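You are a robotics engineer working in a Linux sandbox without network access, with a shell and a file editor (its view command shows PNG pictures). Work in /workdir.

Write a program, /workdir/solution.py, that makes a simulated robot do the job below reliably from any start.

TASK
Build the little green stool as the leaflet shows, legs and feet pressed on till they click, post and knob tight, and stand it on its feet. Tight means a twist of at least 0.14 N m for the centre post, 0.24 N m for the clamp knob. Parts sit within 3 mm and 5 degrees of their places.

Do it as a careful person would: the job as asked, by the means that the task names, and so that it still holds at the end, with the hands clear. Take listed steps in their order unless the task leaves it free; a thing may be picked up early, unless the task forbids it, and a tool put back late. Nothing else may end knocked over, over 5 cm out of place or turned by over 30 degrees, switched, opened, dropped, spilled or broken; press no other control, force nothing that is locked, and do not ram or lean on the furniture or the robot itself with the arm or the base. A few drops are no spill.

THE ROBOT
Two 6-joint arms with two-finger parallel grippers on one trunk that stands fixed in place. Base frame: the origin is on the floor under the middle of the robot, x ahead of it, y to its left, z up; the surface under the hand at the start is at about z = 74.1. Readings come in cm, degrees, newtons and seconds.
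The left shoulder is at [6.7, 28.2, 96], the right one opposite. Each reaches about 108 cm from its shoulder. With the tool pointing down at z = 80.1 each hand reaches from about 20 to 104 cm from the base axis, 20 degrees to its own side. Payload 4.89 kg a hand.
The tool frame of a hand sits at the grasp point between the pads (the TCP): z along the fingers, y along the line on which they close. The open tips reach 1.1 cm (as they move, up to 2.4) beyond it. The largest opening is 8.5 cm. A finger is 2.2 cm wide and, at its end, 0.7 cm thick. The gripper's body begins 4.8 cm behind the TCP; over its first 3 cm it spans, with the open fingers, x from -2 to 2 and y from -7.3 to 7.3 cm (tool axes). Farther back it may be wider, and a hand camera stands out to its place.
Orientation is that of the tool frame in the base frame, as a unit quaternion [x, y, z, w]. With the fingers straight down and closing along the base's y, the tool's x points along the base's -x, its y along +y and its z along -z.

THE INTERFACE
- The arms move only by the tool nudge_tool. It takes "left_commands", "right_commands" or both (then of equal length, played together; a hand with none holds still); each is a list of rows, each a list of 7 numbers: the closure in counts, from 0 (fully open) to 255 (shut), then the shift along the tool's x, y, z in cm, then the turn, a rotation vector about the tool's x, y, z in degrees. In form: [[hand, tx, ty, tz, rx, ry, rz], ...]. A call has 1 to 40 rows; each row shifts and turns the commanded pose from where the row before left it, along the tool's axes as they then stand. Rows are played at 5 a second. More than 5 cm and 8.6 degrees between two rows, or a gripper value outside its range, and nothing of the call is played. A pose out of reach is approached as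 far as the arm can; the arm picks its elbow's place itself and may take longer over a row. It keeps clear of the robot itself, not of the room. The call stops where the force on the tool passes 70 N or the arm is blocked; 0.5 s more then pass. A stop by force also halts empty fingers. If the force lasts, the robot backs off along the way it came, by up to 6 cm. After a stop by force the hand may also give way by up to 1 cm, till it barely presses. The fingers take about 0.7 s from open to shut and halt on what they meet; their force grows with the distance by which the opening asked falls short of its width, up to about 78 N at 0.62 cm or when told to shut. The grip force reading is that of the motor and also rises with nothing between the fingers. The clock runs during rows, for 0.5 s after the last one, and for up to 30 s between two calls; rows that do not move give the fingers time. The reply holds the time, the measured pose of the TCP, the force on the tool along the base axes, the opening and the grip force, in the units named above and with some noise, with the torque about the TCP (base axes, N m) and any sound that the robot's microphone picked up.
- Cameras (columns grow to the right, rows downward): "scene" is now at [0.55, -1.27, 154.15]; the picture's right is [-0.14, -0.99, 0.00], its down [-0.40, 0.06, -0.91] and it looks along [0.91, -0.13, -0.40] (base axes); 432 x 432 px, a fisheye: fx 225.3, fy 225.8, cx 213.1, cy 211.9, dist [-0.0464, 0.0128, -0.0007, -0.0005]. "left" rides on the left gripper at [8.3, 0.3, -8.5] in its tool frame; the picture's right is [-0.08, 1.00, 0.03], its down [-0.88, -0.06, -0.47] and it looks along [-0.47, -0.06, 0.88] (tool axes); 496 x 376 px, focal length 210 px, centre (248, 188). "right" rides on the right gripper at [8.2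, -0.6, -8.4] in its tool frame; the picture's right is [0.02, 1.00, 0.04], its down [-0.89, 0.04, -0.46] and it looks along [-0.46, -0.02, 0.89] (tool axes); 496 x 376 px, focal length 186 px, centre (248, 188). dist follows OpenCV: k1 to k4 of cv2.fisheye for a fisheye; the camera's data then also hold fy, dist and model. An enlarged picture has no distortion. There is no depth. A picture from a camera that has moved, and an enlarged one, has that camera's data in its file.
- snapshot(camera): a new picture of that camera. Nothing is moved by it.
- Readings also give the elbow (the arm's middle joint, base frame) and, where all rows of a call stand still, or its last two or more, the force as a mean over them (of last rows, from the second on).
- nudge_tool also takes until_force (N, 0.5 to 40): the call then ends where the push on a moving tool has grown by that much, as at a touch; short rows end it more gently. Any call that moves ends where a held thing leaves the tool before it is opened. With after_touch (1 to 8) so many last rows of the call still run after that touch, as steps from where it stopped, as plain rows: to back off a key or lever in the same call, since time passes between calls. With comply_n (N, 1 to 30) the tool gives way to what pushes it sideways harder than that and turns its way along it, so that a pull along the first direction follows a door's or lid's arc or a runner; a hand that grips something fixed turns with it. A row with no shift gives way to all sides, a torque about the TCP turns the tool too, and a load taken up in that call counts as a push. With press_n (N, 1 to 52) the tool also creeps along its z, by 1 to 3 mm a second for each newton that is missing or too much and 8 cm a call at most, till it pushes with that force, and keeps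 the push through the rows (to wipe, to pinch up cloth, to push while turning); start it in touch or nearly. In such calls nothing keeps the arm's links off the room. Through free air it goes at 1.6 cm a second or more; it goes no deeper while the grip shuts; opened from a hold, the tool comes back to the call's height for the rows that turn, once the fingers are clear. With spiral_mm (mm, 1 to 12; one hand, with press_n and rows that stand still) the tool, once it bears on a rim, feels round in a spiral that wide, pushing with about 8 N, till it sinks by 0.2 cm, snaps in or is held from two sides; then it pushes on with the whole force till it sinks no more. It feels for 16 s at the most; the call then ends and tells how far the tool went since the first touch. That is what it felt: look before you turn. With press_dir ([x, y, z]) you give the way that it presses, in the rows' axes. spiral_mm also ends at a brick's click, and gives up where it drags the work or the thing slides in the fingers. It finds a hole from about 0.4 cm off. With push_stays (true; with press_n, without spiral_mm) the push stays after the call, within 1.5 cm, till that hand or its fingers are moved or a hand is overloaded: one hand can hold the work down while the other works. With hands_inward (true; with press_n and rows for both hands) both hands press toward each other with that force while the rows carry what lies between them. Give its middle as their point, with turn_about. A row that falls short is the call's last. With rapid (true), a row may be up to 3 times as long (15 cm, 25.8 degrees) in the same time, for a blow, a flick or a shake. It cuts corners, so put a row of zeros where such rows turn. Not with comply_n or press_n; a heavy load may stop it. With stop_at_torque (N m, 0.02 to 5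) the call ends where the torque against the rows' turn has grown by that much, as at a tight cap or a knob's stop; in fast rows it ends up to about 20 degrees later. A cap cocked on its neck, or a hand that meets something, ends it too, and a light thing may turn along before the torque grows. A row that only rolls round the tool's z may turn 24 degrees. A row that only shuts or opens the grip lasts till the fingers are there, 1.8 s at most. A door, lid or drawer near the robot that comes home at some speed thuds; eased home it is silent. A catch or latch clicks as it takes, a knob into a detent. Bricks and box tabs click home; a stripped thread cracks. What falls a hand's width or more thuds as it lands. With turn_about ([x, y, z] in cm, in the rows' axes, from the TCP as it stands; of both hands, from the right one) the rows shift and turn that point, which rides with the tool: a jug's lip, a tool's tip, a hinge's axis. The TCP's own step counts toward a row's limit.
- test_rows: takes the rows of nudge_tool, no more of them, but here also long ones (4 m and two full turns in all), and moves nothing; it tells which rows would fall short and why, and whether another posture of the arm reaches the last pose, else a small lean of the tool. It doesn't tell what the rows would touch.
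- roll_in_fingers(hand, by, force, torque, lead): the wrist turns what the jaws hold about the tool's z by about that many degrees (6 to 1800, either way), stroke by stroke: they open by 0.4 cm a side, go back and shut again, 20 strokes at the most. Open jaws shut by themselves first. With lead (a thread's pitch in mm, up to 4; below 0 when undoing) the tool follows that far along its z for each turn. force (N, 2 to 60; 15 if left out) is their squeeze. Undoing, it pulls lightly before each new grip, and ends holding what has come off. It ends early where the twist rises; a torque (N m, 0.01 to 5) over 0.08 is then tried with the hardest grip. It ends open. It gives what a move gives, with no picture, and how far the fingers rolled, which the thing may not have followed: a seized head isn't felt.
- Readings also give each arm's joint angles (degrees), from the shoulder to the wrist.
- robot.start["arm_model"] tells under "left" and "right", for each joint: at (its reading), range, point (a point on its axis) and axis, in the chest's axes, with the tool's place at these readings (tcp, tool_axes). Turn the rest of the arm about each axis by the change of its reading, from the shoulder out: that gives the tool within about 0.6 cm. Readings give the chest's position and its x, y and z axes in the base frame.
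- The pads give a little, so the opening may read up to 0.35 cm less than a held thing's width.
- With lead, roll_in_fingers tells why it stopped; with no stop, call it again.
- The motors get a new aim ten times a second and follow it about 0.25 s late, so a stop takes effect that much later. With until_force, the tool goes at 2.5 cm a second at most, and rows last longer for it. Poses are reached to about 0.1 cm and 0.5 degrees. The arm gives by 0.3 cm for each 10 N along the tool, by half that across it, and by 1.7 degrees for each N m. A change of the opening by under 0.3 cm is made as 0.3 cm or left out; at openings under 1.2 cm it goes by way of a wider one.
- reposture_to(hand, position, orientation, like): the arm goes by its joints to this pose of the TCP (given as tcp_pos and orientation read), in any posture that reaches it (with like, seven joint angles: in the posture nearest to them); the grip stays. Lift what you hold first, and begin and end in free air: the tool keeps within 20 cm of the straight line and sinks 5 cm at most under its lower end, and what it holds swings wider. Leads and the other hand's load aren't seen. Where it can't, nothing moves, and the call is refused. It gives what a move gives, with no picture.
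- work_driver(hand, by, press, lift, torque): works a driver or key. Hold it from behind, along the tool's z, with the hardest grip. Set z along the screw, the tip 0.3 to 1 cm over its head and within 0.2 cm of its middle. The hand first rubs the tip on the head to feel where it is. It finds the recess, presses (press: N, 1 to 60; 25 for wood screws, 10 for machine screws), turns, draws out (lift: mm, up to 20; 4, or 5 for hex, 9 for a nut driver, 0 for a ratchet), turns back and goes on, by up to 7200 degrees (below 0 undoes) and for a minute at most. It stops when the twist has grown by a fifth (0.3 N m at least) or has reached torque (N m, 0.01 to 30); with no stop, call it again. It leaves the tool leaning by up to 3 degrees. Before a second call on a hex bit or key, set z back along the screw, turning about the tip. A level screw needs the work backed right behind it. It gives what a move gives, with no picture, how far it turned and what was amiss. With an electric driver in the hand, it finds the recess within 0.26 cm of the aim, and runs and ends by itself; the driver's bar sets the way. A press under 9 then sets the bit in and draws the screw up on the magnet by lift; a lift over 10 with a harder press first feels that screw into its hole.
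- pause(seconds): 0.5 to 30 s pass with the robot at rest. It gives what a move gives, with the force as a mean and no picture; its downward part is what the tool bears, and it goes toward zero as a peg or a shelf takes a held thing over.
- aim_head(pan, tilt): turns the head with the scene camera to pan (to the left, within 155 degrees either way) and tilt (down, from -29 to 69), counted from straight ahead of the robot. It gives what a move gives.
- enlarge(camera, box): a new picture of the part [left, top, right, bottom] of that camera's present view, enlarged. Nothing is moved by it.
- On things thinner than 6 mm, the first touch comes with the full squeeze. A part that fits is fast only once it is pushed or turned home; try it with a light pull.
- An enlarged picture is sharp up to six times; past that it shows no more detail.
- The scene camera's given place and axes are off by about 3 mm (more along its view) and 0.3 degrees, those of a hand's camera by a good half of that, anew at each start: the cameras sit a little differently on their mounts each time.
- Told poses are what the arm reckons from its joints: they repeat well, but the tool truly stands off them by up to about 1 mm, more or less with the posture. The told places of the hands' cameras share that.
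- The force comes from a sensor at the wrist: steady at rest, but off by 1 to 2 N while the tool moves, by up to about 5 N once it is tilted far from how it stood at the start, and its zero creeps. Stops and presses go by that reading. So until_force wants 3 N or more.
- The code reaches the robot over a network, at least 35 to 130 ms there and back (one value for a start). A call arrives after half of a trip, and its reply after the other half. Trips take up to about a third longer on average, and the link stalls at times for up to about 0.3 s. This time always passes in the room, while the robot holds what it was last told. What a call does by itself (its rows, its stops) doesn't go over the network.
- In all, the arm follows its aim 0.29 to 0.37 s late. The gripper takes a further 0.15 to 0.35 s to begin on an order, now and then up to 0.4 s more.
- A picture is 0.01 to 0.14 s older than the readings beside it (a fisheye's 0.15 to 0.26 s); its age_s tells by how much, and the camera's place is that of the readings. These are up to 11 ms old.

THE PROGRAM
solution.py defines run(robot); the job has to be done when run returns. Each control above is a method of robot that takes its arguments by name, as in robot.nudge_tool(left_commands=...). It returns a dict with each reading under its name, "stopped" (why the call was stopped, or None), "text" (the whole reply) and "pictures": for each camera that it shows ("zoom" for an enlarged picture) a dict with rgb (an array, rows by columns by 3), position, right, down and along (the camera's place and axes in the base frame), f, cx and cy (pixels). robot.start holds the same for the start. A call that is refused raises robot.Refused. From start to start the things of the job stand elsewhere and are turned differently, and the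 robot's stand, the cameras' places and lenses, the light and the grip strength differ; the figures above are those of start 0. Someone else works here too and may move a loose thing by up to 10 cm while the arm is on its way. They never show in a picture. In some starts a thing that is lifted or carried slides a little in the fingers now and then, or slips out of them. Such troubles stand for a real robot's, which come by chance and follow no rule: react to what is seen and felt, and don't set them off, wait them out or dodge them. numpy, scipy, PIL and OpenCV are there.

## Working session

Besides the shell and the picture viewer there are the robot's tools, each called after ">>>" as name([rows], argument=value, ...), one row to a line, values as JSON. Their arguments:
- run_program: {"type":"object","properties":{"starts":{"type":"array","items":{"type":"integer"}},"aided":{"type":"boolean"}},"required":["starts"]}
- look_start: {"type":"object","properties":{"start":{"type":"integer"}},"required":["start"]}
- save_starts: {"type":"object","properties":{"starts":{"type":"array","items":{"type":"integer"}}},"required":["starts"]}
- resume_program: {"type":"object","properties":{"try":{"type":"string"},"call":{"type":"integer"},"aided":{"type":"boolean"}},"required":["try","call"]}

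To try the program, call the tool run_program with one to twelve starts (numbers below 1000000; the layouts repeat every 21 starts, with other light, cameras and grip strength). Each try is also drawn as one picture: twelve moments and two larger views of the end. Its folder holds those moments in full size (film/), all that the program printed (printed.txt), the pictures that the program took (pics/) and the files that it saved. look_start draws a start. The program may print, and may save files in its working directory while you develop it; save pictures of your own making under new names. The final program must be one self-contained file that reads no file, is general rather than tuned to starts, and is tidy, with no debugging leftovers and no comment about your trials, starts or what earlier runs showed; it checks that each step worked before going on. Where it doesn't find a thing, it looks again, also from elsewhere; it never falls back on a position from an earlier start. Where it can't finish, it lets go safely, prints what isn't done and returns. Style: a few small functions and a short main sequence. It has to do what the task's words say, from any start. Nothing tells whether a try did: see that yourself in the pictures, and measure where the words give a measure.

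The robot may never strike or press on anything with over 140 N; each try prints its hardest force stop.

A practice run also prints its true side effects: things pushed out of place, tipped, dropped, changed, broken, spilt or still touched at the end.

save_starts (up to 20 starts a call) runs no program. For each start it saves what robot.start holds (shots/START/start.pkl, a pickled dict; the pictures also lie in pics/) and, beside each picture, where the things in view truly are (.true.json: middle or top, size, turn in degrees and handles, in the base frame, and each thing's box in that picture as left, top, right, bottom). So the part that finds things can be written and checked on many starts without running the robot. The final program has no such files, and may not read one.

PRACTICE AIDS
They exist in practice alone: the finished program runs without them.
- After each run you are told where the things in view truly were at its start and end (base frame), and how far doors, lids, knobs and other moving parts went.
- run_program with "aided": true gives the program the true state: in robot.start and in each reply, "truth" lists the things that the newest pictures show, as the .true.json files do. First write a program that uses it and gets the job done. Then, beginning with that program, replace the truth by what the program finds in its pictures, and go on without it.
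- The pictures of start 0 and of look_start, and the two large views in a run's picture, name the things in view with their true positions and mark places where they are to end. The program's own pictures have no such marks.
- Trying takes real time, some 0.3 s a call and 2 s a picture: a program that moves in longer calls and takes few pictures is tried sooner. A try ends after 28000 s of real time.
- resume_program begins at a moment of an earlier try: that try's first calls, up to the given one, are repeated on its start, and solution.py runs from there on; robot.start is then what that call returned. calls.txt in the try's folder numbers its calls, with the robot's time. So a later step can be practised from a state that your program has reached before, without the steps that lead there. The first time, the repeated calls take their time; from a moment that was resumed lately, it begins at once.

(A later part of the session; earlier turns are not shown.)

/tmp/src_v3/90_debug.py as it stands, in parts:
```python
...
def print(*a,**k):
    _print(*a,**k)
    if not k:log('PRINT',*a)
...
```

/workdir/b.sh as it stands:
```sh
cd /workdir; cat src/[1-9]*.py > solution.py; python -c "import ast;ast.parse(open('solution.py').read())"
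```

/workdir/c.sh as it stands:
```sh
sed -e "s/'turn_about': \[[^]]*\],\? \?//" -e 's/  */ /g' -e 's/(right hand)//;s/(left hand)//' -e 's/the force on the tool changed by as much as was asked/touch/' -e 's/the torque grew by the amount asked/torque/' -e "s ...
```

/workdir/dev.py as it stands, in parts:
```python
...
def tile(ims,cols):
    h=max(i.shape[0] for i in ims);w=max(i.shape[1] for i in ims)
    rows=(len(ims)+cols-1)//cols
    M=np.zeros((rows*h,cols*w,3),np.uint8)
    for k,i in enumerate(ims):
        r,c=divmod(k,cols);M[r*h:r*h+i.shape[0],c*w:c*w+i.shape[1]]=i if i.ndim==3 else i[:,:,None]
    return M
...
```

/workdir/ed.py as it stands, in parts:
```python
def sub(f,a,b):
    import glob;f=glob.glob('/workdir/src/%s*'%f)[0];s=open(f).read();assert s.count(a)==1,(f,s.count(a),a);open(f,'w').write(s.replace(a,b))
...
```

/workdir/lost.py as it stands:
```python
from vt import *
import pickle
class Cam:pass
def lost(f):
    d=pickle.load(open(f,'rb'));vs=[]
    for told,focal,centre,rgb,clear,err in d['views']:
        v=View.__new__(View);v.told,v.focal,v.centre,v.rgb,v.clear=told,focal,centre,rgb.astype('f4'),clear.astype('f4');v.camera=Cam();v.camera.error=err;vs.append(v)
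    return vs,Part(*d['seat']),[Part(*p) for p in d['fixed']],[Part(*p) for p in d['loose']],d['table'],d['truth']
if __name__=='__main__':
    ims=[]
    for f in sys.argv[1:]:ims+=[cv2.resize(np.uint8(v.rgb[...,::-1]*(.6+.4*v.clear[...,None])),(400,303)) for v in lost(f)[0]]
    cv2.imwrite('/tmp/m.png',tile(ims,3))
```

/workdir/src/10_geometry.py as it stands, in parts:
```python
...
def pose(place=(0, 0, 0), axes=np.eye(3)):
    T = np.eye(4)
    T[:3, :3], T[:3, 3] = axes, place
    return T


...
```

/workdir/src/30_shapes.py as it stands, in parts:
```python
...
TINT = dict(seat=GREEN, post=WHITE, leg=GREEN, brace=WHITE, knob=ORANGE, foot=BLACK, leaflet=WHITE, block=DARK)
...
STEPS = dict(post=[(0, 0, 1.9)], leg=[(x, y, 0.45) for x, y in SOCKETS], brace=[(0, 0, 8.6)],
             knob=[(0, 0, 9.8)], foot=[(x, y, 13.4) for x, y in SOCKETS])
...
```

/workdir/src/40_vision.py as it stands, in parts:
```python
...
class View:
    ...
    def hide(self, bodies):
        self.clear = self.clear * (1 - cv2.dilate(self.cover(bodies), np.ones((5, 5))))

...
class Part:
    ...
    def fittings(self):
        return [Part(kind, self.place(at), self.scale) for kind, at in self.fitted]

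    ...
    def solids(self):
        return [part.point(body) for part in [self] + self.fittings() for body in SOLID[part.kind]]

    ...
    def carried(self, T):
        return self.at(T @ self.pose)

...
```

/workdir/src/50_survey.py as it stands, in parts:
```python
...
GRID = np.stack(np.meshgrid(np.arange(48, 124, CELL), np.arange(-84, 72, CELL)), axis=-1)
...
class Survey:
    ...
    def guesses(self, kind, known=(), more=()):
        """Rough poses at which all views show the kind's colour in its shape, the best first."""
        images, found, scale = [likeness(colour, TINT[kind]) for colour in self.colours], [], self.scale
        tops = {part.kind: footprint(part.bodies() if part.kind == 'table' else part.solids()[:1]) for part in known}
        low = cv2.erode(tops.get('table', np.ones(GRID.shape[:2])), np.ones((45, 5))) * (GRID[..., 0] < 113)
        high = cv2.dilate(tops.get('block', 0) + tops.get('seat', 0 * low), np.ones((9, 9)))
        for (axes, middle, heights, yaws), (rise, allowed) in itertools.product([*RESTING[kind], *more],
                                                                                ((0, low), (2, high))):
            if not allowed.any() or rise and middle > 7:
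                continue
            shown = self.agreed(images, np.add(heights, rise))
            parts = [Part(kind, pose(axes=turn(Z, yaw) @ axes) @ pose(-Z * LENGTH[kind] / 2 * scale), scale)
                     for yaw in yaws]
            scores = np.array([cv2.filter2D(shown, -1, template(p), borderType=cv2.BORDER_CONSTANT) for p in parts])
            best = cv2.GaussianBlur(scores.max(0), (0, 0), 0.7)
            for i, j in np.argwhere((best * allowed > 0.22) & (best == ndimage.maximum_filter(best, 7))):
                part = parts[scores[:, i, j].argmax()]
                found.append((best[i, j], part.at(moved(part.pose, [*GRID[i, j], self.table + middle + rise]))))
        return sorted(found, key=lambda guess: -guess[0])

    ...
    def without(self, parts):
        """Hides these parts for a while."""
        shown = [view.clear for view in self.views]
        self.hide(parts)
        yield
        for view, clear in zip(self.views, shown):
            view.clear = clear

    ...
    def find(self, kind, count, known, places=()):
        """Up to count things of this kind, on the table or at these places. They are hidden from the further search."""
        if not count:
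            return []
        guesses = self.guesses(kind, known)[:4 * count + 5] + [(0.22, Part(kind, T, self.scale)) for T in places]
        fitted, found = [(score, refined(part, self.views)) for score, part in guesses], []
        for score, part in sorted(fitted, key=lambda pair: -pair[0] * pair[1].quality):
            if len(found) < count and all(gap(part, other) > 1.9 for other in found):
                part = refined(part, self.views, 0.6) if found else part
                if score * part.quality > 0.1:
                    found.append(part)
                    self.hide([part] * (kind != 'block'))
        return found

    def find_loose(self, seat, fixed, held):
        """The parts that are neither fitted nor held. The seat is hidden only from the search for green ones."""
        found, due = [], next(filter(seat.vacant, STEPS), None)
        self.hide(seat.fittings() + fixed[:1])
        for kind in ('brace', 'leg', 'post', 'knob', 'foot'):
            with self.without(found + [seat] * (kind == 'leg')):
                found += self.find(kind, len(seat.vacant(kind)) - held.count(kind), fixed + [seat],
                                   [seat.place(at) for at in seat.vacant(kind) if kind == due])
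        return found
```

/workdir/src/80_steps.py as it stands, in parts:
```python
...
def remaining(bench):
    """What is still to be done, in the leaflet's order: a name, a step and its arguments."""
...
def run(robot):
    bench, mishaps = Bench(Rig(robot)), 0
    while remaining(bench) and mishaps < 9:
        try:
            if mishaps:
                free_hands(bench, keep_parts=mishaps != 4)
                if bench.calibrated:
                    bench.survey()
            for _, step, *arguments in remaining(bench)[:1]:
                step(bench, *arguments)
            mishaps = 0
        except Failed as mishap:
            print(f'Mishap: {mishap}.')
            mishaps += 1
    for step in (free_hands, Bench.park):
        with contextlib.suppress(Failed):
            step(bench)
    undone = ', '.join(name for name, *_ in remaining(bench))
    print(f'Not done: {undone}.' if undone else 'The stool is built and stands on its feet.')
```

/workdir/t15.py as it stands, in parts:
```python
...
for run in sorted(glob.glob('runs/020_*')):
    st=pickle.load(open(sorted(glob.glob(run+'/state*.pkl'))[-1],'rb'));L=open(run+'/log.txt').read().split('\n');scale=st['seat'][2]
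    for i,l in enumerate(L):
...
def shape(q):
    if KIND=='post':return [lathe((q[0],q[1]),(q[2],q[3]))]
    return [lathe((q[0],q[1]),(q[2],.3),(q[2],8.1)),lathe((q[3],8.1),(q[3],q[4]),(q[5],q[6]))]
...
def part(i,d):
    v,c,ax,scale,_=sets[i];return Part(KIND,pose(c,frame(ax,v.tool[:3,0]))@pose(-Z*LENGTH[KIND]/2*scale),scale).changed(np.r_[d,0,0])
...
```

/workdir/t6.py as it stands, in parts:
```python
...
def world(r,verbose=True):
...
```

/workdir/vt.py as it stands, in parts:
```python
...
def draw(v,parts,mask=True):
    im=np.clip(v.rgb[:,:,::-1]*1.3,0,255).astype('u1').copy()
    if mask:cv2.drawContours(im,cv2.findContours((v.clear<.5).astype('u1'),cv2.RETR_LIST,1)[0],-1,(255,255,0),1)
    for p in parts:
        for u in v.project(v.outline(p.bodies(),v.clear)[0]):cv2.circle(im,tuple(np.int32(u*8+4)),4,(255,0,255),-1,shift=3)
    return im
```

```bash
cd /workdir && cat ed.py && python - <<'EOF'
from ed import *
sub('50',"""        low = cv2.erode(tops.get('table', np.ones(GRID.shape[:2])), np.ones((45, 5))) * (GRID[..., 0] < 113)
""","""        low = cv2.erode(tops.get('table', np.ones(GRID.shape[:2])), np.ones((45, 5)))
        low = low * (GRID[..., 0] < 113) * (1 - tops.get('leaflet', 0))
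""")
sub('50',"""        \"\"\"The parts that are neither fitted nor held. The seat is hidden only from the search for green ones.\"\"\"
        found, due = [], next(filter(seat.vacant, STEPS), None)
        self.hide(seat.fittings() + fixed[:1])
        for kind in ('brace', 'leg', 'post', 'knob', 'foot'):
            with self.without(found + [seat] * (kind == 'leg')):
""","""        \"\"\"The parts that are neither fitted nor held. What else has their colour is hidden from the search.\"\"\"
        found, due = [], next(filter(seat.vacant, STEPS), None)
        self.hide(seat.fittings())
        for kind in ('brace', 'leg', 'post', 'knob', 'foot'):
            with self.without(found + [part for part in fixed + [seat] if TINT.get(part.kind) is TINT[kind]]):
""")
EOF
python t6.py | cut -c1-140
```

```text
def sub(f,a,b):
    import glob;f=glob.glob('/workdir/src/%s*'%f)[0];s=open(f).read();assert s.count(a)==1,(f,s.count(a),a);open(f,'w').write(s.replace(a,b))
def cut(f,a,b,new):
    import glob;f=glob.glob('/workdir/src/%s*'%f)[0];s=open(f).read();assert s.count(a)==1,(f,s.count(a),a);i=s.index(a);j=s.index(b,i) if b else len(s);open(f,'w').write(s[:i]+new+s[j:])
26 [18. -6.] |bra e0.2 q0.75 |leg e0.3 q0.74 |pos e0.2 q0.77 |kno e0.2 q0.74 |foo e0.4 q0.75 5s
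27 [23.  0.] |bra e0.2 q0.74 |leg e0.5 q0.58 |pos e0.2 q0.65 |kno e0.2 q0.56 |foo e0.3 q0.67 5s
28 [15.  5.] |bra e0.2 q0.76 |leg e0.2 q0.86 |pos e0.1 q0.73 |kno e0.1 q0.66 |foo e0.2 q0.47 5s
29 [24.  3.] |bra e0.2 q0.78 |leg e0.6 q0.58 |pos e0.3 q0.82 |kno e0.1 q0.74 |foo e0.3 q0.70 5s
30 [17.  2.] |bra e0.6 q0.74 |leg e0.7 q0.81 |pos e0.4 q0.68 |kno e0.4 q0.68 |foo e0.5 q0.67 5s
31 [ 18. -10.] |bra e0.3 q0.82 |leg e0.5 q0.84 |pos e0.4 q0.70 |kno e0.3 q0.89 |foo e0.6 q0.33 5s
32 [22. -6.] |bra e0.1 q0.69 |leg e0.5 q0.72 |pos e0.2 q0.66 |kno e0.4 q0.79 |foo e0.3 q0.76 5s
33 [18.  2.] |bra e0.4 q0.65 |leg e1.7 q0.74 |pos e0.1 q0.58 |kno e0.2 q0.79 |foo e0.5 q0.55 5s
34 [18.  4.] |bra e0.3 q0.64 |leg e0.4 q0.53 |pos e0.4 q0.80 |kno e0.2 q0.79 |foo e0.3 q0.71 5s
35 [17.  1.] |bra e0.3 q0.84 |leg e0.4 q0.80 |pos e0.3 q0.85 |kno e0.2 q0.89 |foo e0.4 q0.74 5s
36 [19. -3.] |bra e0.1 q0.75 |leg e0.4 q0.81 |pos e0.2 q0.68 |kno e0.2 q0.79 |foo e0.3 q0.64 5s
37 [18. -2.] |bra e0.2 q0.82 |leg e0.5 q0.89 |pos e0.2 q0.81 |kno e0.4 q0.86 |foo e0.2 q0.81 5s
38 [23. -4.] |bra e0.2 q0.75 |leg e0.6 q0.79 |pos e0.2 q0.95 |kno e0.1 q0.75 |foo e0.2 q0.74 5s
39 [19. -2.] |bra e0.4 q0.74 |leg e1.0 q0.81 |pos e0.3 q0.65 |kno e0.1 q0.86 |foo e0.5 q0.74 5s
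40 [22. -3.] |bra e0.1 q0.85 |leg e0.7 q0.52 |pos e0.4 q0.58 |kno e0.2 q0.63 |foo e0.1 q0.95 5s
41 [18. -4.] |bra e0.2 q0.67 |leg e0.3 q0.84 |pos e0.5 q0.70 |kno e0.3 q0.73 |foo e0.4 q0.46 5s
42 [24.  8.] |bra e0.4 q0.75 |leg e0.8 q0.50 |pos e0.1 q0.68 |kno e0.2 q0.67 |foo e0.3 q0.59 5s
43 [23. -1.] |bra e0.2 q0.64 |leg e0.3 q0.85 |pos e0.2 q0.74 |kno e0.4 q0.62 |foo e0.5 q0.63 5s
45 [20. -0.] |bra e0.3 q0.85 |leg e0.7 q0.60 |pos e0.2 q0.58 |kno e0.2 q0.90 |foo e0.3 q0.82 6s
46 [16.  4.] |bra e0.3 q0.79 |leg e0.6 q0.76 |pos e0.6 q0.76 |kno e0.4 q0.71 |foo e0.2 q0.64 5s
```

```bash
cd /workdir && cat > t17.py <<'EOF'
from t6 import *
for r in RUNS:
  if r[-2:] in sys.argv[1:]:
    C,sv,cal,close,th,known=world(r)
    for p in known:
        if p.kind=='leg':print(p.middle,p.axis,p.quality)
    for u in th:
        if u['name']=='stool leg':print(u['centre'],u['tilt'])
    cv2.imwrite('/tmp/m.png',tile([draw(v,[p for p in known if p.kind=='leg'],False) for v in sv],2))
EOF
python t17.py 39 33
```

```text
33 [18.  2.] |bra e0.4 q0.65 |leg e1.7 q0.74 |pos e0.1 q0.58 |kno e0.2 q0.79 |foo e0.5 q0.55 5s
[74.48 35.37 76.07] [-0.05  1.    0.  ] 0.8526818893911524
[75.48 22.89 76.27] [-0.51 -0.86  0.01] 0.8502773121235783
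[101.85  17.65  79.87] [-0.01 -0.    1.  ] 0.7885439303938533
[103.62  25.33  73.91] [ 0.99  0.17 -0.04] 0.7392637212041
[74.3, 35.6, 75.9] 90
[75.4, 23.0, 75.9] 90
[102.8, 25.3, 75.4] 95
[101.3, 17.8, 80.6] 0
39 [19. -2.] |bra e0.4 q0.74 |leg e1.0 q0.81 |pos e0.3 q0.65 |kno e0.1 q0.86 |foo e0.5 q0.74 5s
[105.25  16.64  76.28] [0.57 0.82 0.01] 0.8300705504760679
[74.28 23.92 76.85] [-0.75  0.67 -0.01] 0.8497409653334193
[102.79  31.1   76.08] [-0.19 -0.98  0.02] 0.8096881421452657
[93.7  37.6  75.48] [-1.    0.08  0.03] 0.8522033179717345
[93.2, 37.2, 76.3] 90
[74.0, 23.9, 77.1] 90
[102.6, 30.9, 76.3] 90
[105.4, 16.7, 76.3] 90
```

```bash
cd /workdir && python lost.py runs/028_start13/lost_leg0.pkl runs/028_start13/lost_leg1.pkl
```

```text
(no output)
```

View /tmp/m.png

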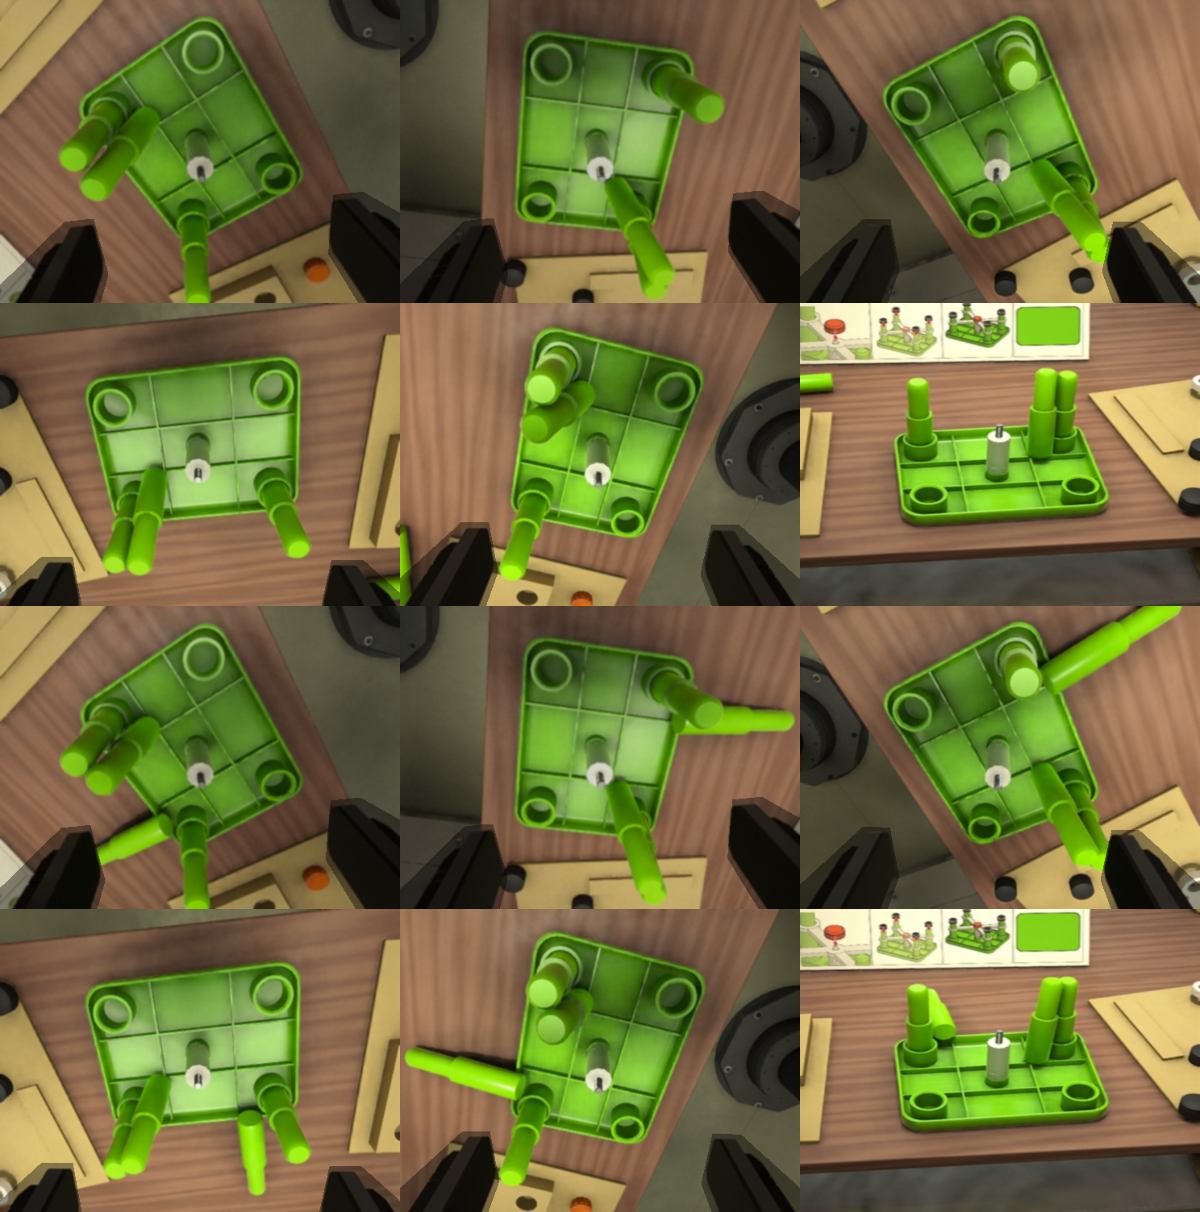

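```bash
cd /workdir && ls -d runs/0{1,2}*_start* | wc -l; for d in runs/01[2-9]_* runs/02[0-2]_*; do grep -H -B1 'PRINT.*slipped' $d/log.txt 2>/dev/null | sed -e 's/runs\///;s/\/log.txt//' | sh c.sh 170; done; for b in 012 013 014 015 016 017 018 019 020 021 022; do echo $b $(ls -d runs/${b}_* | wc -l) $(grep -l 'is built' runs/${b}_*/log.txt | wc -l); done
```

```text
57
020_start14-== line_up real 341
020_start14:PRINT Mishap: the leg slipped out of the left hand.
020_start28- #239 t438 R1 [88.9, 3.97, 99.76] F[-3.3, 3.9, 5.3] Mz0.02 op3.31/92 q7=14
020_start28:PRINT Mishap: the leg slipped out of the right hand.
020_start40-== line_up real 267
020_start40:PRINT Mishap: the post slipped out of the right hand.
020_start5- #426 t813 R1 [71.56, -40.46, 77.35] F[0.7, 1.1, 0.8] Mz0.04 op3.09/11 q7=-131 stopped in row 1 : the held thing left the tool
020_start5:PRINT Mishap: the foot slipped out of the right hand.
022_start14-== line_up real 579
022_start14:PRINT Mishap: the brace slipped out of the right hand.
022_start15- #241 t454 L1 [98.06, 10.45, 76.79] F[0.2, 0.6, 1.6] Mz0.02 op3.0/30 q7=-109
022_start15:PRINT Mishap: the leg slipped out of the left hand.
022_start45- #166 t324 {until_force: 5} L17 [79.95, -2.23, 88.71] F[0.6, -0.2, 0.6] Mz0.03 op2.23/30 q7=114 stopped in row 17 : touch
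022_start45:PRINT Mishap: the leg slipped out of the left hand.
012 1 0
013 1 0
014 1 0
015 1 0
016 4 0
017 12 0
018 8 0
019 4 0
020 8 5
021 1 0
022 8 6
```

```bash
cd /workdir && python - <<'EOF'
from ed import *
sub('80',"""    while remaining(bench) and mishaps < 9:
        try:""","""    for _ in range(50):
        if not remaining(bench) or mishaps > 8:
            break
        try:""")
sub('50',"""                    found.append(part)
                    self.hide([part] * (kind != 'block'))""","""                    self.hide([part] * (kind != 'block'))
                    found.append(part.carried(pose(max(self.table - np.vstack(part.solids())[:, 2].min(), 0) * Z)))""")
EOF
python t6.py | cut -c1-140 | awk '{printf "%s:%s,%s,%s,%s,%s ",$1,$(NF-14),$(NF-11),$(NF-8),$(NF-5),$(NF-2)}'; sh b.sh
```

```text
26:e0.2,e0.3,e0.2,e0.2,e0.4 27:e0.2,e0.5,e0.2,e0.2,e0.3 28:e0.2,e0.4,e0.1,e0.1,e0.2 29:e0.2,e0.6,e0.3,e0.1,e0.3 30:e0.6,e0.5,e0.4,e0.4,e0.5 31:e0.3,e0.4,e0.4,e0.3,e0.6 32:e0.2,e0.5,e0.2,e0.4,e0.3 33:e0.4,e0.8,e0.2,e0.3,e0.5 34:e0.3,e0.4,e0.4,e0.2,e0.3 35:e0.3,e0.4,e0.3,e0.2,e0.4 36:e0.1,e0.3,e0.2,e0.2,e0.3 37:e0.2,e0.4,e0.2,e0.4,e0.2 38:e0.2,e0.4,e0.2,e0.1,e0.2 39:e0.4,e0.7,e0.3,e0.1,e0.5 40:e0.1,e0.7,e0.4,e0.2,e0.1 41:e0.2,e0.3,e0.5,e0.3,e0.4 42:e0.4,e0.8,e0.1,e0.2,e0.3 43:e0.2,e0.3,e0.2,e0.4,e0.4 45:e0.3,e0.5,e0.4,e0.2,e0.3 46:e0.3,e0.6,e0.6,e0.4,e0.2 
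```

>>> run_program(starts=[45,19,20,47,48,49,50,51,52,53,54,55], aided=true)

```text
start 45: the program ran to its end; ended at 1051 s after 595 calls; force stops 0; side effects: none; picture: runs/029_start45/film.png
truly, at the start (base frame, cm): stool seat middle [87.1, -12.3, 75.5], turned -43.0 degrees; cross brace middle [90.3, -47.7, 75.7], turned 38.0 degrees; centre post middle [77.9, -2.7, 75.0], turned -43.0 degrees; stool leg middle [84.7, 32.2, 75.2], turned 94.0 degrees; stool leg middle [77.4, 18.1, 76.0], turned -3.0 degrees; stool leg middle [106.2, 12.5, 75.2], turned -154.0 degrees; stool leg middle [91.8, 13.0, 81.6], turned 3.0 degrees; clamp knob middle [70.6, 21.6, 75.4], turned -114.0 degrees; rubber foot middle [75.0, -31.8, 75.6], turned 76.0 degrees; rubber foot middle [67.4, -46.1, 75.6], turned 119.0 degrees; rubber foot middle [75.8, -39.1, 75.6], turned -105.0 degrees; rubber foot middle [69.0, -35.4, 75.6], turned -78.0 degrees; stool brace insert middle [81.7, -39.8, 74.4], turned -107.0 degrees; stool leg insert middle [82.8, 17.1, 75.2], turned -85.0 degrees
truly, at the end (base frame, cm): stool seat middle [82.9, -9.7, 87.4], turned -3.0 degrees; cross brace middle [82.9, -9.6, 80.0], turned 177.0 degrees; stool leg middle [91.0, -16.0, 81.6], turned 148.0 degrees; stool leg middle [91.6, -4.2, 81.6], turned -89.0 degrees; stool leg middle [74.8, -3.3, 81.6], turned -162.0 degrees; stool leg middle [74.2, -15.1, 81.6], turned 173.0 degrees; rubber foot middle [74.8, -3.3, 74.8], turned -160.0 degrees; rubber foot middle [91.6, -4.2, 74.8], turned -105.0 degrees; rubber foot middle [74.2, -15.1, 74.8], turned -177.0 degrees; rubber foot middle [91.0, -16.0, 74.8], turned 87.0 degrees
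Mishap: the fingers met something beside the post.
Mishap: the right hand missed the foot.
Mishap: the right hand missed the foot.
The stool is built and stands on its feet.

start 19: the program ran to its end; ended at 983 s after 522 calls; force stops 0; side effects: none; picture: runs/029_start19/film.png
truly, at the start (base frame, cm): stool seat middle [87.8, -5.3, 75.9], turned -109.0 degrees; cross brace middle [87.0, -34.5, 75.8], turned -20.0 degrees; centre post middle [75.4, 22.9, 76.1], turned -52.0 degrees; stool leg middle [85.9, 30.2, 82.2], turned 153.0 degrees; stool leg middle [84.0, 35.8, 76.4], turned -177.0 degrees; stool leg middle [105.8, 25.2, 75.6], turned -106.0 degrees; stool leg middle [102.7, 32.6, 81.4], turned -146.0 degrees; clamp knob middle [89.1, 14.6, 75.7], turned 178.0 degrees; rubber foot middle [73.3, -24.9, 75.9], turned 84.0 degrees; rubber foot middle [67.1, -41.1, 75.9], turned 74.0 degrees; rubber foot middle [72.0, -30.1, 75.9], turned 117.0 degrees; rubber foot middle [70.2, -34.9, 75.9], turned 66.0 degrees; stool leg insert middle [85.5, 25.3, 75.6], turned -89.0 degrees
truly, at the end (base frame, cm): stool seat middle [86.8, -4.1, 88.2], turned -157.0 degrees; cross brace middle [86.9, -4.1, 80.5], turned 23.0 degrees; stool leg middle [92.4, 4.9, 82.1], turned -129.0 degrees; stool leg middle [76.4, -1.9, 82.1], turned 124.0 degrees; stool leg middle [81.2, -13.1, 82.1], turned 144.0 degrees; rubber foot middle [92.4, 4.9, 75.1], turned -70.0 degrees; rubber foot middle [76.4, -1.9, 75.1], turned 129.0 degrees; rubber foot middle [81.2, -13.1, 75.1], turned 39.0 degrees
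The stool is built and stands on its feet.

start 20: the program ran to its end; ended at 1090 s after 584 calls; force stops 0; side effects: none; picture: runs/029_start20/film.png
truly, at the start (base frame, cm): stool seat middle [84.0, 0.8, 75.6], turned 13.0 degrees; cross brace middle [92.2, -37.6, 75.4], turned -98.0 degrees; centre post middle [65.1, 30.3, 75.9], turned 57.0 degrees; stool leg middle [66.4, 24.6, 81.7], turned -148.0 degrees; stool leg middle [63.5, 36.3, 75.3], turned -156.0 degrees; stool leg middle [92.6, 35.2, 75.3], turned -92.0 degrees; stool leg middle [92.2, 22.2, 75.3], turned -123.0 degrees; clamp knob middle [67.0, -26.4, 75.5], turned -11.0 degrees; rubber foot middle [62.1, 16.4, 75.6], turned -161.0 degrees; rubber foot middle [66.9, -42.1, 75.6], turned 173.0 degrees; rubber foot middle [73.4, -45.8, 75.6], turned -26.0 degrees; rubber foot middle [71.2, -37.8, 75.6], turned 102.0 degrees; stool leg insert middle [73.2, 25.7, 75.3], turned -74.0 degrees; stool brace insert middle [79.0, -36.0, 74.4], turned -79.0 degrees
truly, at the end (base frame, cm): stool seat middle [79.0, -2.0, 87.6], turned -10.0 degrees; cross brace middle [79.0, -2.0, 80.1], turned 170.0 degrees; stool leg middle [69.6, -6.5, 81.7], turned -112.0 degrees; stool leg middle [86.4, -9.4, 81.7], turned -62.0 degrees; stool leg middle [88.4, 2.4, 81.7], turned -70.0 degrees; stool leg middle [71.7, 5.3, 81.7], turned 95.0 degrees; rubber foot middle [69.6, -6.5, 74.8], turned -13.0 degrees; rubber foot middle [86.4, -9.4, 74.8], turned -153.0 degrees; rubber foot middle [71.7, 5.3, 74.8], turned 112.0 degrees; rubber foot middle [88.4, 2.4, 74.8], turned 178.0 degrees
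Mishap: the seat slipped out of the left hand.
Mishap: the post slipped out of the right hand.
The stool is built and stands on its feet.

start 47: the program ran to its end; ended at 977 s after 539 calls; force stops 0; side effects: none; picture: runs/029_start47/film.png
truly, at the start (base frame, cm): stool seat middle [83.2, 1.4, 75.5], turned 103.0 degrees; cross brace middle [85.8, -33.6, 75.6], turned 112.0 degrees; centre post middle [72.8, 31.9, 75.8], turned 13.0 degrees; stool leg middle [67.9, 27.2, 76.0], turned 96.0 degrees; stool leg middle [77.4, 47.8, 75.3], turned -86.0 degrees; stool leg middle [99.6, 31.6, 75.3], turned -157.0 degrees; stool leg middle [96.4, 47.9, 75.3], turned -136.0 degrees; clamp knob middle [71.0, -28.0, 75.5], turned -139.0 degrees; rubber foot middle [70.0, -20.6, 75.6], turned -100.0 degrees; rubber foot middle [71.5, -40.4, 75.6], turned 17.0 degrees; rubber foot middle [73.0, 17.9, 75.6], turned -169.0 degrees; stool leg insert middle [78.9, 28.0, 75.3], turned -78.0 degrees; stool brace insert middle [80.2, -30.1, 74.5], turned -78.0 degrees
truly, at the end (base frame, cm): stool seat middle [79.9, 1.5, 87.2], turned -170.0 degrees; cross brace middle [79.8, 1.5, 80.0], turned -170.0 degrees; stool leg middle [87.0, 8.7, 81.5], turned -57.0 degrees; stool leg middle [70.7, 5.8, 81.5], turned -173.0 degrees; stool leg middle [72.7, -5.7, 81.5], turned 100.0 degrees; rubber foot middle [87.0, 8.7, 74.8], turned -93.0 degrees; rubber foot middle [72.7, -5.7, 74.8], turned 0.0 degrees; rubber foot middle [70.7, 5.8, 74.8], turned -31.0 degrees
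Mishap: the fingers met something beside the post.
The stool is built and stands on its feet.

start 48: the program ran to its end; ended at 1733 s after 987 calls; force stops 0; side effects: ks foot0 was dropped, not set down; picture: runs/029_start48/film.png
truly, at the start (base frame, cm): stool seat middle [83.6, -10.6, 76.5], turned -177.0 degrees; cross brace middle [94.7, -35.3, 76.6], turned -141.0 degrees; centre post middle [76.4, 21.8, 76.7], turned -128.0 degrees; stool leg middle [73.4, 30.0, 76.9], turned -85.0 degrees; stool leg middle [78.3, 7.9, 76.2], turned -94.0 degrees; stool leg middle [103.7, 19.3, 76.4], turned -50.0 degrees; stool leg middle [102.1, 14.0, 76.4], turned 80.0 degrees; clamp knob middle [75.4, -46.7, 76.4], turned 3.0 degrees; rubber foot middle [74.8, -31.1, 76.6], turned 132.0 degrees; rubber foot middle [71.5, 15.3, 76.5], turned 128.0 degrees; rubber foot middle [67.8, -29.2, 75.7], turned 73.0 degrees; rubber foot middle [70.7, -38.4, 76.2], turned 4.0 degrees; stool brace insert middle [85.5, -38.3, 75.4], turned -91.0 degrees; stool leg insert middle [84.7, 20.3, 76.2], turned -96.0 degrees
truly, at the end (base frame, cm): stool seat middle [77.2, -10.9, 76.5], turned -90.0 degrees; cross brace middle [77.2, -10.9, 83.9], turned -90.0 degrees; centre post middle [77.2, -10.9, 81.1], turned 128.0 degrees; stool leg middle [83.2, -19.4, 82.4], turned -26.0 degrees; stool leg middle [83.2, -2.4, 82.4], turned 154.0 degrees; stool leg middle [71.2, -19.3, 82.4], turned 34.0 degrees; stool leg middle [71.3, -2.4, 82.4], turned -36.0 degrees; clamp knob middle [77.2, -10.9, 85.4], turned -180.0 degrees; rubber foot middle [83.9, -14.0, 76.8], turned -137.0 degrees; rubber foot middle [83.2, -2.4, 89.2], turned -143.0 degrees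; rubber foot middle [83.2, -19.4, 89.2], turned 39.0 degrees; rubber foot middle [71.3, -2.4, 89.2], turned 124.0 degrees
Mishap: the seat was not felt where it was seen.
Mishap: the fingers met something beside the leg.
Mishap: the fingers met something beside the leg.
Mishap: the left hand missed the leg.
Mishap: the brace slipped out of the right hand.
Mishap: the foot slipped out of the right hand.
Mishap: the foot did not go on.
Mishap: there is no way to hand the foot over.
Mishap: the foot slipped out of the right hand.
Mishap: the foot did not go on.
Mishap: the foot did not go on.
Mishap: the left hand missed the foot.
Mishap: the foot slipped out of the right hand.
Mishap: no foot is to be seen.
Mishap: no foot is to be seen.
Mishap: no foot is to be seen.
Mishap: no foot is to be seen.
Mishap: no foot is to be seen.
Not done: fit a foot, fit a foot, stand the stool on its feet.

start 49: the program ran to its end; ended at 483 s after 236 calls; force stops 0; side effects: none; picture: runs/029_start49/film.png
truly, at the start (base frame, cm): stool seat middle [89.9, -11.7, 75.8], turned -147.0 degrees; cross brace middle [99.4, -50.8, 75.7], turned -118.0 degrees; centre post middle [66.3, 18.6, 76.0], turned 4.0 degrees; stool leg middle [65.3, 10.0, 75.9], turned -98.0 degrees; stool leg middle [91.1, 10.4, 75.4], turned -76.0 degrees; stool leg middle [93.5, 29.9, 75.5], turned -88.0 degrees; stool leg middle [87.3, 17.2, 81.7], turned 8.0 degrees; clamp knob middle [74.6, -52.7, 75.7], turned -67.0 degrees; rubber foot middle [79.7, -33.2, 75.9], turned 169.0 degrees; rubber foot middle [69.1, 7.3, 75.8], turned -18.0 degrees; rubber foot middle [78.0, -40.8, 75.9], turned -70.0 degrees; rubber foot middle [74.7, -46.5, 75.9], turned 102.0 degrees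; stool leg insert middle [77.8, 18.4, 75.5], turned -69.0 degrees
truly, at the end (base frame, cm): stool seat middle [80.8, -14.7, 75.8], turned -98.0 degrees; cross brace middle [99.4, -50.8, 75.7], turned -118.0 degrees; centre post middle [85.7, -12.5, 76.2], turned -108.0 degrees; stool leg middle [65.3, 10.1, 75.9], turned -97.0 degrees; stool leg middle [91.1, 10.5, 75.5], turned -77.0 degrees; stool leg middle [93.5, 29.9, 75.5], turned -88.0 degrees; stool leg middle [87.2, 17.4, 81.7], turned 8.0 degrees; clamp knob middle [74.6, -52.7, 75.7], turned -67.0 degrees; rubber foot middle [79.7, -33.2, 75.9], turned 169.0 degrees; rubber foot middle [69.1, 7.5, 75.8], turned -18.0 degrees; rubber foot middle [78.0, -40.8, 75.9], turned -70.0 degrees; rubber foot middle [74.7, -46.5, 75.9], turned 102.0 degrees
Mishap: the seat was not felt where it was seen.
Mishap: the right hand missed the post.
Mishap: the right hand missed the post.
Mishap: the right hand missed the post.
Mishap: the right hand missed the post.
Mishap: the right hand missed the post.
Mishap: the right hand missed the post.
Mishap: the right hand missed the post.
Mishap: the right hand missed the post.
Mishap: the right hand missed the post.
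Not done: tighten the post, fit a leg, fit a leg, fit a leg, fit a leg, fit a brace, fit a knob, tighten the knob, fit a foot, fit a foot, fit a foot, fit a foot, stand the stool on its feet.

start 50: the program ran to its end; ended at 1265 s after 713 calls; force stops 0; side effects: none; picture: runs/029_start50/film.png
truly, at the start (base frame, cm): stool seat middle [85.9, 3.4, 75.2], turned 12.0 degrees; cross brace middle [94.7, -25.8, 75.4], turned 107.0 degrees; centre post middle [74.2, 33.3, 75.4], turned 59.0 degrees; stool leg middle [70.9, 39.5, 74.9], turned -144.0 degrees; stool leg middle [85.7, 22.3, 81.1], turned 115.0 degrees; stool leg middle [99.0, 31.3, 74.9], turned -78.0 degrees; stool leg middle [102.2, 40.8, 74.9], turned -74.0 degrees; clamp knob middle [76.1, -21.0, 75.1], turned -162.0 degrees; rubber foot middle [81.1, -28.6, 75.3], turned -168.0 degrees; rubber foot middle [82.6, -41.7, 75.3], turned 56.0 degrees; rubber foot middle [80.5, -33.9, 75.3], turned 124.0 degrees; rubber foot middle [75.8, 17.5, 75.2], turned -66.0 degrees; stool leg insert middle [83.9, 26.6, 74.9], turned -73.0 degrees
truly, at the end (base frame, cm): stool seat middle [87.2, 0.3, 86.7], turned 22.0 degrees; cross brace middle [87.2, 0.4, 79.3], turned -158.0 degrees; stool leg middle [77.5, 2.6, 81.0], turned 119.0 degrees; stool leg middle [81.8, -8.0, 81.0], turned 121.0 degrees; stool leg middle [92.6, 8.7, 81.0], turned -149.0 degrees; rubber foot middle [92.6, 8.7, 74.5], turned -176.0 degrees; rubber foot middle [77.5, 2.6, 74.5], turned 135.0 degrees; rubber foot middle [81.8, -8.0, 74.5], turned -17.0 degrees
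Mishap: the seat is no longer where it was seen.
The stool is built and stands on its feet.

start 51: the program ran to its end; ended at 1049 s after 544 calls; force stops 0; side effects: none; picture: runs/029_start51/film.png
truly, at the start (base frame, cm): stool seat middle [81.9, -23.1, 76.2], turned -168.0 degrees; cross brace middle [83.4, -60.8, 76.3], turned -93.0 degrees; centre post middle [66.3, 17.1, 76.5], turned 40.0 degrees; stool leg middle [69.5, -3.3, 76.7], turned 167.0 degrees; stool leg middle [90.9, 0.0, 76.7], turned 130.0 degrees; stool leg middle [93.5, 10.2, 81.6], turned -3.0 degrees; stool leg middle [93.6, 17.6, 76.0], turned -57.0 degrees; clamp knob middle [65.1, -45.0, 76.1], turned -144.0 degrees; rubber foot middle [71.4, -39.1, 76.3], turned 93.0 degrees; rubber foot middle [60.1, -57.9, 76.3], turned -43.0 degrees; rubber foot middle [70.0, 7.3, 76.3], turned -24.0 degrees; rubber foot middle [57.9, -52.6, 76.0], turned 43.0 degrees; stool leg insert middle [76.9, 8.1, 76.0], turned -88.0 degrees; stool brace insert middle [74.7, -51.8, 75.1], turned -109.0 degrees
truly, at the end (base frame, cm): stool seat middle [78.3, -18.1, 88.2], turned -160.0 degrees; cross brace middle [78.3, -18.1, 80.8], turned 20.0 degrees; stool leg middle [84.2, -9.6, 82.3], turned -127.0 degrees; stool leg middle [72.5, -26.6, 82.3], turned 158.0 degrees; stool leg middle [68.4, -15.4, 82.3], turned 80.0 degrees; rubber foot middle [68.4, -15.4, 75.5], turned -82.0 degrees; rubber foot middle [72.5, -26.6, 75.5], turned -17.0 degrees; rubber foot middle [84.2, -9.6, 75.5], turned -105.0 degrees
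Mishap: the leg is no longer where it was seen.
The stool is built and stands on its feet.

start 52: the program ran to its end; ended at 950 s after 528 calls; force stops 0; side effects: none; picture: runs/029_start52/film.png
truly, at the start (base frame, cm): stool seat middle [79.5, -22.9, 76.6], turned -165.0 degrees; cross brace middle [78.5, -57.7, 76.8], turned -121.0 degrees; centre post middle [73.7, 4.8, 76.8], turned -39.0 degrees; stool leg middle [74.0, 14.6, 82.6], turned -177.0 degrees; stool leg middle [94.0, -8.6, 76.3], turned 102.0 degrees; stool leg middle [88.2, 22.5, 76.3], turned -92.0 degrees; stool leg middle [102.5, 9.4, 76.3], turned -157.0 degrees; clamp knob middle [64.2, -2.1, 75.7], turned 28.0 degrees; rubber foot middle [66.8, -43.5, 76.7], turned 92.0 degrees; rubber foot middle [58.5, -61.9, 76.7], turned -55.0 degrees; rubber foot middle [59.2, -52.4, 76.7], turned 27.0 degrees; rubber foot middle [61.6, -41.1, 76.7], turned -45.0 degrees; stool brace insert middle [70.9, -55.1, 75.6], turned -107.0 degrees; stool leg insert middle [80.7, 6.9, 76.3], turned -88.0 degrees
truly, at the end (base frame, cm): stool seat middle [79.9, -22.4, 88.2], turned -170.0 degrees; cross brace middle [79.9, -22.5, 81.0], turned 10.0 degrees; stool leg middle [73.0, -29.5, 82.5], turned 126.0 degrees; stool leg middle [86.9, -15.3, 82.5], turned -129.0 degrees; stool leg middle [70.9, -18.2, 82.5], turned -97.0 degrees; rubber foot middle [73.0, -29.5, 75.9], turned 103.0 degrees; rubber foot middle [86.9, -15.3, 75.9], turned 83.0 degrees; rubber foot middle [70.9, -18.2, 75.9], turned 154.0 degrees
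Mishap: the foot slipped out of the right hand.
The stool is built and stands on its feet.

start 53: the program ran to its end; ended at 1165 s after 641 calls; force stops 0; side effects: none; picture: runs/029_start53/film.png
truly, at the start (base frame, cm): stool seat middle [81.4, -0.5, 76.3], turned -80.0 degrees; cross brace middle [88.2, -38.2, 76.4], turned 160.0 degrees; centre post middle [69.5, 28.7, 76.6], turned 121.0 degrees; stool leg middle [69.8, 22.3, 76.8], turned -10.0 degrees; stool leg middle [70.4, 12.8, 76.0], turned -87.0 degrees; stool leg middle [101.6, 31.9, 76.0], turned -177.0 degrees; stool leg middle [105.7, 22.1, 76.0], turned -30.0 degrees; clamp knob middle [67.8, 37.4, 76.2], turned -25.0 degrees; rubber foot middle [65.7, -24.1, 76.3], turned 77.0 degrees; rubber foot middle [68.9, -42.7, 76.3], turned -175.0 degrees; rubber foot middle [68.0, -35.7, 76.3], turned -119.0 degrees; rubber foot middle [72.0, -24.9, 76.3], turned 125.0 degrees; stool leg insert middle [79.6, 29.2, 76.0], turned -85.0 degrees; stool brace insert middle [78.4, -30.2, 75.1], turned -78.0 degrees
truly, at the end (base frame, cm): stool seat middle [79.7, 1.2, 88.7], turned 11.0 degrees; cross brace middle [79.7, 1.1, 81.0], turned 11.0 degrees; stool leg middle [87.1, 8.9, 82.6], turned -60.0 degrees; stool leg middle [72.2, -6.5, 82.6], turned -174.0 degrees; stool leg middle [69.9, 5.6, 82.6], turned -158.0 degrees; rubber foot middle [69.9, 5.6, 75.6], turned -96.0 degrees; rubber foot middle [87.1, 8.9, 75.6], turned 45.0 degrees; rubber foot middle [72.2, -6.5, 75.6], turned 81.0 degrees
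Mishap: the seat was not felt where it was seen.
Mishap: the post did not go on.
Mishap: the left hand missed the leg.
The stool is built and stands on its feet.

start 54: the program ran to its end; ended at 1244 s after 739 calls; force stops 0; side effects: ks foot3 on the floor; picture: runs/029_start54/film.png
truly, at the start (base frame, cm): stool seat middle [87.6, -3.9, 75.5], turned -4.0 degrees; cross brace middle [88.2, -34.6, 75.7], turned 139.0 degrees; centre post middle [86.8, 46.7, 75.0], turned 44.0 degrees; stool leg middle [74.5, 35.6, 75.9], turned 3.0 degrees; stool leg middle [75.6, 22.8, 75.9], turned -31.0 degrees; stool leg middle [103.7, 21.2, 75.2], turned -79.0 degrees; stool leg middle [101.3, 17.7, 80.6], turned -154.0 degrees; clamp knob middle [84.1, 14.1, 74.6], turned -98.0 degrees; rubber foot middle [74.6, -27.1, 75.6], turned 69.0 degrees; rubber foot middle [68.9, -42.0, 75.6], turned 82.0 degrees; rubber foot middle [64.6, -25.5, 75.6], turned 85.0 degrees; rubber foot middle [68.9, -37.4, 75.6], turned -169.0 degrees; stool brace insert middle [79.0, -31.8, 74.4], turned -84.0 degrees
truly, at the end (base frame, cm): stool seat middle [75.2, -3.9, 75.5], turned -80.0 degrees; cross brace middle [75.2, -3.9, 82.6], turned 100.0 degrees; centre post middle [75.2, -3.9, 79.9], turned -134.0 degrees; stool leg middle [70.9, -12.9, 81.1], turned -75.0 degrees; stool leg middle [68.2, 3.2, 81.1], turned -111.0 degrees; stool leg middle [82.2, -10.9, 81.1], turned -84.0 degrees; stool leg middle [79.4, 5.1, 81.1], turned -119.0 degrees; clamp knob middle [75.2, -3.9, 84.0], turned -90.0 degrees; rubber foot middle [68.2, 3.2, 87.6], turned 128.0 degrees; rubber foot middle [82.2, -10.9, 87.6], turned 47.0 degrees; rubber foot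 middle [70.9, -12.9, 87.6], turned -87.0 degrees
Mishap: there is no way to fit the leg.
Mishap: the foot slipped out of the right hand.
Mishap: no foot is to be seen.
Mishap: no foot is to be seen.
Mishap: no foot is to be seen.
Mishap: no foot is to be seen.
Mishap: no foot is to be seen.
Mishap: no foot is to be seen.
Mishap: no foot is to be seen.
Mishap: no foot is to be seen.
Mishap: no foot is to be seen.
Not done: fit a foot, stand the stool on its feet.

start 55: the program ran to its end; ended at 1028 s after 570 calls; force stops 0; side effects: none; picture: runs/029_start55/film.png
truly, at the start (base frame, cm): stool seat middle [87.5, -1.7, 75.1], turned -80.0 degrees; cross brace middle [94.7, -43.2, 75.2], turned 121.0 degrees; centre post middle [64.2, 30.6, 75.4], turned -19.0 degrees; stool leg middle [67.9, 37.0, 75.5], turned 178.0 degrees; stool leg middle [86.0, 13.9, 74.8], turned -89.0 degrees; stool leg middle [96.6, 24.7, 74.8], turned 100.0 degrees; stool leg middle [85.9, 22.1, 81.3], turned -61.0 degrees; clamp knob middle [69.4, 21.3, 75.0], turned 135.0 degrees; rubber foot middle [69.1, -26.3, 75.2], turned 145.0 degrees; rubber foot middle [77.4, -41.8, 75.2], turned 120.0 degrees; rubber foot middle [80.1, -29.5, 75.2], turned -5.0 degrees; rubber foot middle [71.9, -36.3, 75.2], turned -171.0 degrees; stool leg insert middle [76.9, 26.5, 74.8], turned -87.0 degrees; stool brace insert middle [85.7, -33.8, 74.0], turned -74.0 degrees
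truly, at the end (base frame, cm): stool seat middle [81.1, -1.3, 87.2], turned -19.0 degrees; cross brace middle [81.1, -1.3, 79.7], turned -19.0 degrees; stool leg middle [87.2, -9.8, 81.3], turned -101.0 degrees; stool leg middle [91.1, 1.6, 81.3], turned -68.0 degrees; stool leg middle [74.9, 7.1, 81.3], turned 62.0 degrees; stool leg middle [71.0, -4.3, 81.3], turned -123.0 degrees; rubber foot middle [91.1, 1.6, 74.4], turned -114.0 degrees; rubber foot middle [71.0, -4.3, 74.4], turned -44.0 degrees; rubber foot middle [74.9, 7.1, 74.4], turned -99.0 degrees; rubber foot middle [87.2, -9.8, 74.4], turned 166.0 degrees
Mishap: the seat was not felt where it was seen.
The stool is built and stands on its feet.
```

```bash
cd /workdir && grep -n 'not felt' -B6 -A2 runs/029_start49/log.txt | sh c.sh 170; grep -n 'SURVEY' -A1 runs/029_start49/log.txt | grep seat | head -5 | sh c.sh; awk '/== line_up/{f=1} f{print} /missed the post/{exit}' runs/029_start49/log.txt | sh c.sh 190
```

```text
39- foot [ 78.15 -40.53 76.05] ax[-0.02 -0.02 1. ] q0.00 ERR[0.15 0.27 0.15] tilt1/0 
40- foot [ 74.87 -46.06 76.16] ax[ 0.02 -0.03 1. ] q0.00 ERR[0.17 0.44 0.26] tilt2/0 
41- foot [69.26 7.2 76. ] ax[-0.03 -0.02 1. ] q0.00 ERR[ 0.16 -0.1 0.2 ] tilt2/0
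42- #29 t49 L13 [48.01, 33.03, 120.07] F[0.2, 0.2, 0.5] Mz0.02 op8.52/0 q7=-6
43- #30 t52 R13 [79.84, -11.27, 82.38] F[-0.4, -0.6, 0.0] Mz0.01 op3.03/0 q7=13
44- #31 t57 {until_force: 5} R19 [79.83, -11.26, 78.82] F[0.0, 0.0, 0.5] Mz0.01 op3.03/0 q7=13
45:PRINT Mishap: the seat was not felt where it was seen.
46-== free_hands real 60
47- #32 t58 R1 [79.83, -11.26, 78.82] F[0.2, -0.2, 0.2] Mz0.0 op4.83/0 q7=13
30- seat [ 89.92 -11.57 75.96] ax[0. 0. 1.] q0.89 ERR[0.02 0.13 0.16] tilt0/0 yaw0.4 
74- seat [84.45 -7.25 75.92] ax[0. 0. 1.] q0.89 ERR[0.05 0.05 0.12] tilt0/0 yaw-0.5 
97- seat [84.48 -7.23 75.78] ax[0. 0. 1.] q0.88 ERR[-0.02 0.07 -0.02] tilt0/0 yaw-0.5 
203- seat [ 80.73 -14.57 75.77] ax[-0. -0. 1.] q0.81 ERR[-0.07 0.13 -0.03] tilt0/0 yaw-0.1 
231- seat [ 80.77 -14.55 75.76] ax[-0. -0. 1.] q0.81 ERR[-0.03 0.15 -0.04] tilt0/0 yaw-0.1 
== line_up real 200
 #106 t198 L15 [47.96, 32.84, 120.13] F[-0.7, 0.1, 0.4] Mz0.01 op4.35/0 q7=-6
 #107 t203 R19 [77.0, -10.81, 84.85] F[-0.1, -0.5, -0.4] Mz0.01 op2.49/31 q7=-67
LOAD post [ 77.05 -11.05 81.85] ax[-0.02 -0.1 1. ] q0.75 ERR[ 0.03 -0.34 -0.14] tilt6/1 held [ 0.02 -0.13 6.38] [ 0.08 0.01 -1. ]
 #110 t206 R9 [76.41, -10.89, 84.92] F[0.2, -0.7, -0.7] Mz0.02 op2.49/30 q7=-156
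SEAT seat [ 78.53 -12.28 75.77] ax[-0. -0. 1.] q0.56 ERR[-0.17 0.12 -0.03] tilt0/0 yaw1.3
 #113 t207 R3 [78.03, -12.28, 84.19] F[-0.3, -0.6, -0.9] Mz0.01 op2.49/31 q7=-162
 #114 t208 R2 [78.03, -12.28, 84.19] F[0.2, -0.4, -0.7] Mz0.01 op2.49/31 q7=-162
HOME [ 78. -12.3 82.2]
 #115 t210 {until_force: 5} R10 [78.07, -12.25, 83.19] F[-0.3, -0.2, 0.6] Mz0.02 op2.49/31 q7=-161 stopped in row 7 : touch
 #116 t224 {press_n: 12, spiral_mm: 6} R8 [78.1, -12.79, 82.05] F[0.1, -0.6, 0.6] Mz0.01 op2.49/30 q7=-162 the right tool went since the first touch: [0.02, -0.52, -1.14] stopped in row 8 : 
 #117 t235 {press_n: 10, stop_at_torque: 0.11200000000000002} R40 [78.39, -13.16, 81.79] F[0.7, -1.0, 9.3] Mz0.02 op2.49/31 q7=157
 #118 t236 R4 [78.26, -13.15, 81.77] F[0.4, -1.7, -0.2] Mz0.02 op2.49/31 q7=157
 #119 t238 R4 [78.29, -13.15, 82.95] F[0.1, -0.6, -1.4] Mz-0.01 op2.49/32 q7=157
 #122 t239 R4 [78.3, -13.14, 81.79] F[-0.2, -0.9, 0.7] Mz0.02 op2.49/31 q7=157
FAST True seat [ 79.4 -14. 76.77] ax[ 0.01 -0. 1. ] q0.29
 #123 t241 R4 [78.3, -13.14, 81.79] F[-0.5, -0.8, -0.1] Mz0.02 op2.49/31 q7=157
 #124 t242 R1 [78.3, -13.14, 81.79] F[-0.1, -0.8, 0.1] Mz0.02 op4.23/0 q7=157
 #125 t244 R4 [78.29, -13.14, 85.8] F[-0.2, -0.9, -1.5] Mz0.0 op4.23/0 q7=157
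== tighten post real 262
 #126 t248 R19 [78.59, -12.3, 87.53] F[-0.5, -0.6, -0.4] Mz0.02 op4.23/0 q7=-160
 #127 t251 {until_force: 5} R10 [78.52, -12.29, 82.58] F[-0.3, -0.1, -0.3] Mz0.01 op4.23/0 q7=-160
 #128 t252 R2 [78.53, -12.29, 82.61] F[0.0, -0.1, 0.1] Mz0.02 op4.23/0 q7=-160
 #129 t254 R1 [78.53, -12.29, 82.6] F[-0.1, 0.0, 0.0] Mz0.02 op0.0/24 q7=-160
PRINT Mishap: the right hand missed the post.
```

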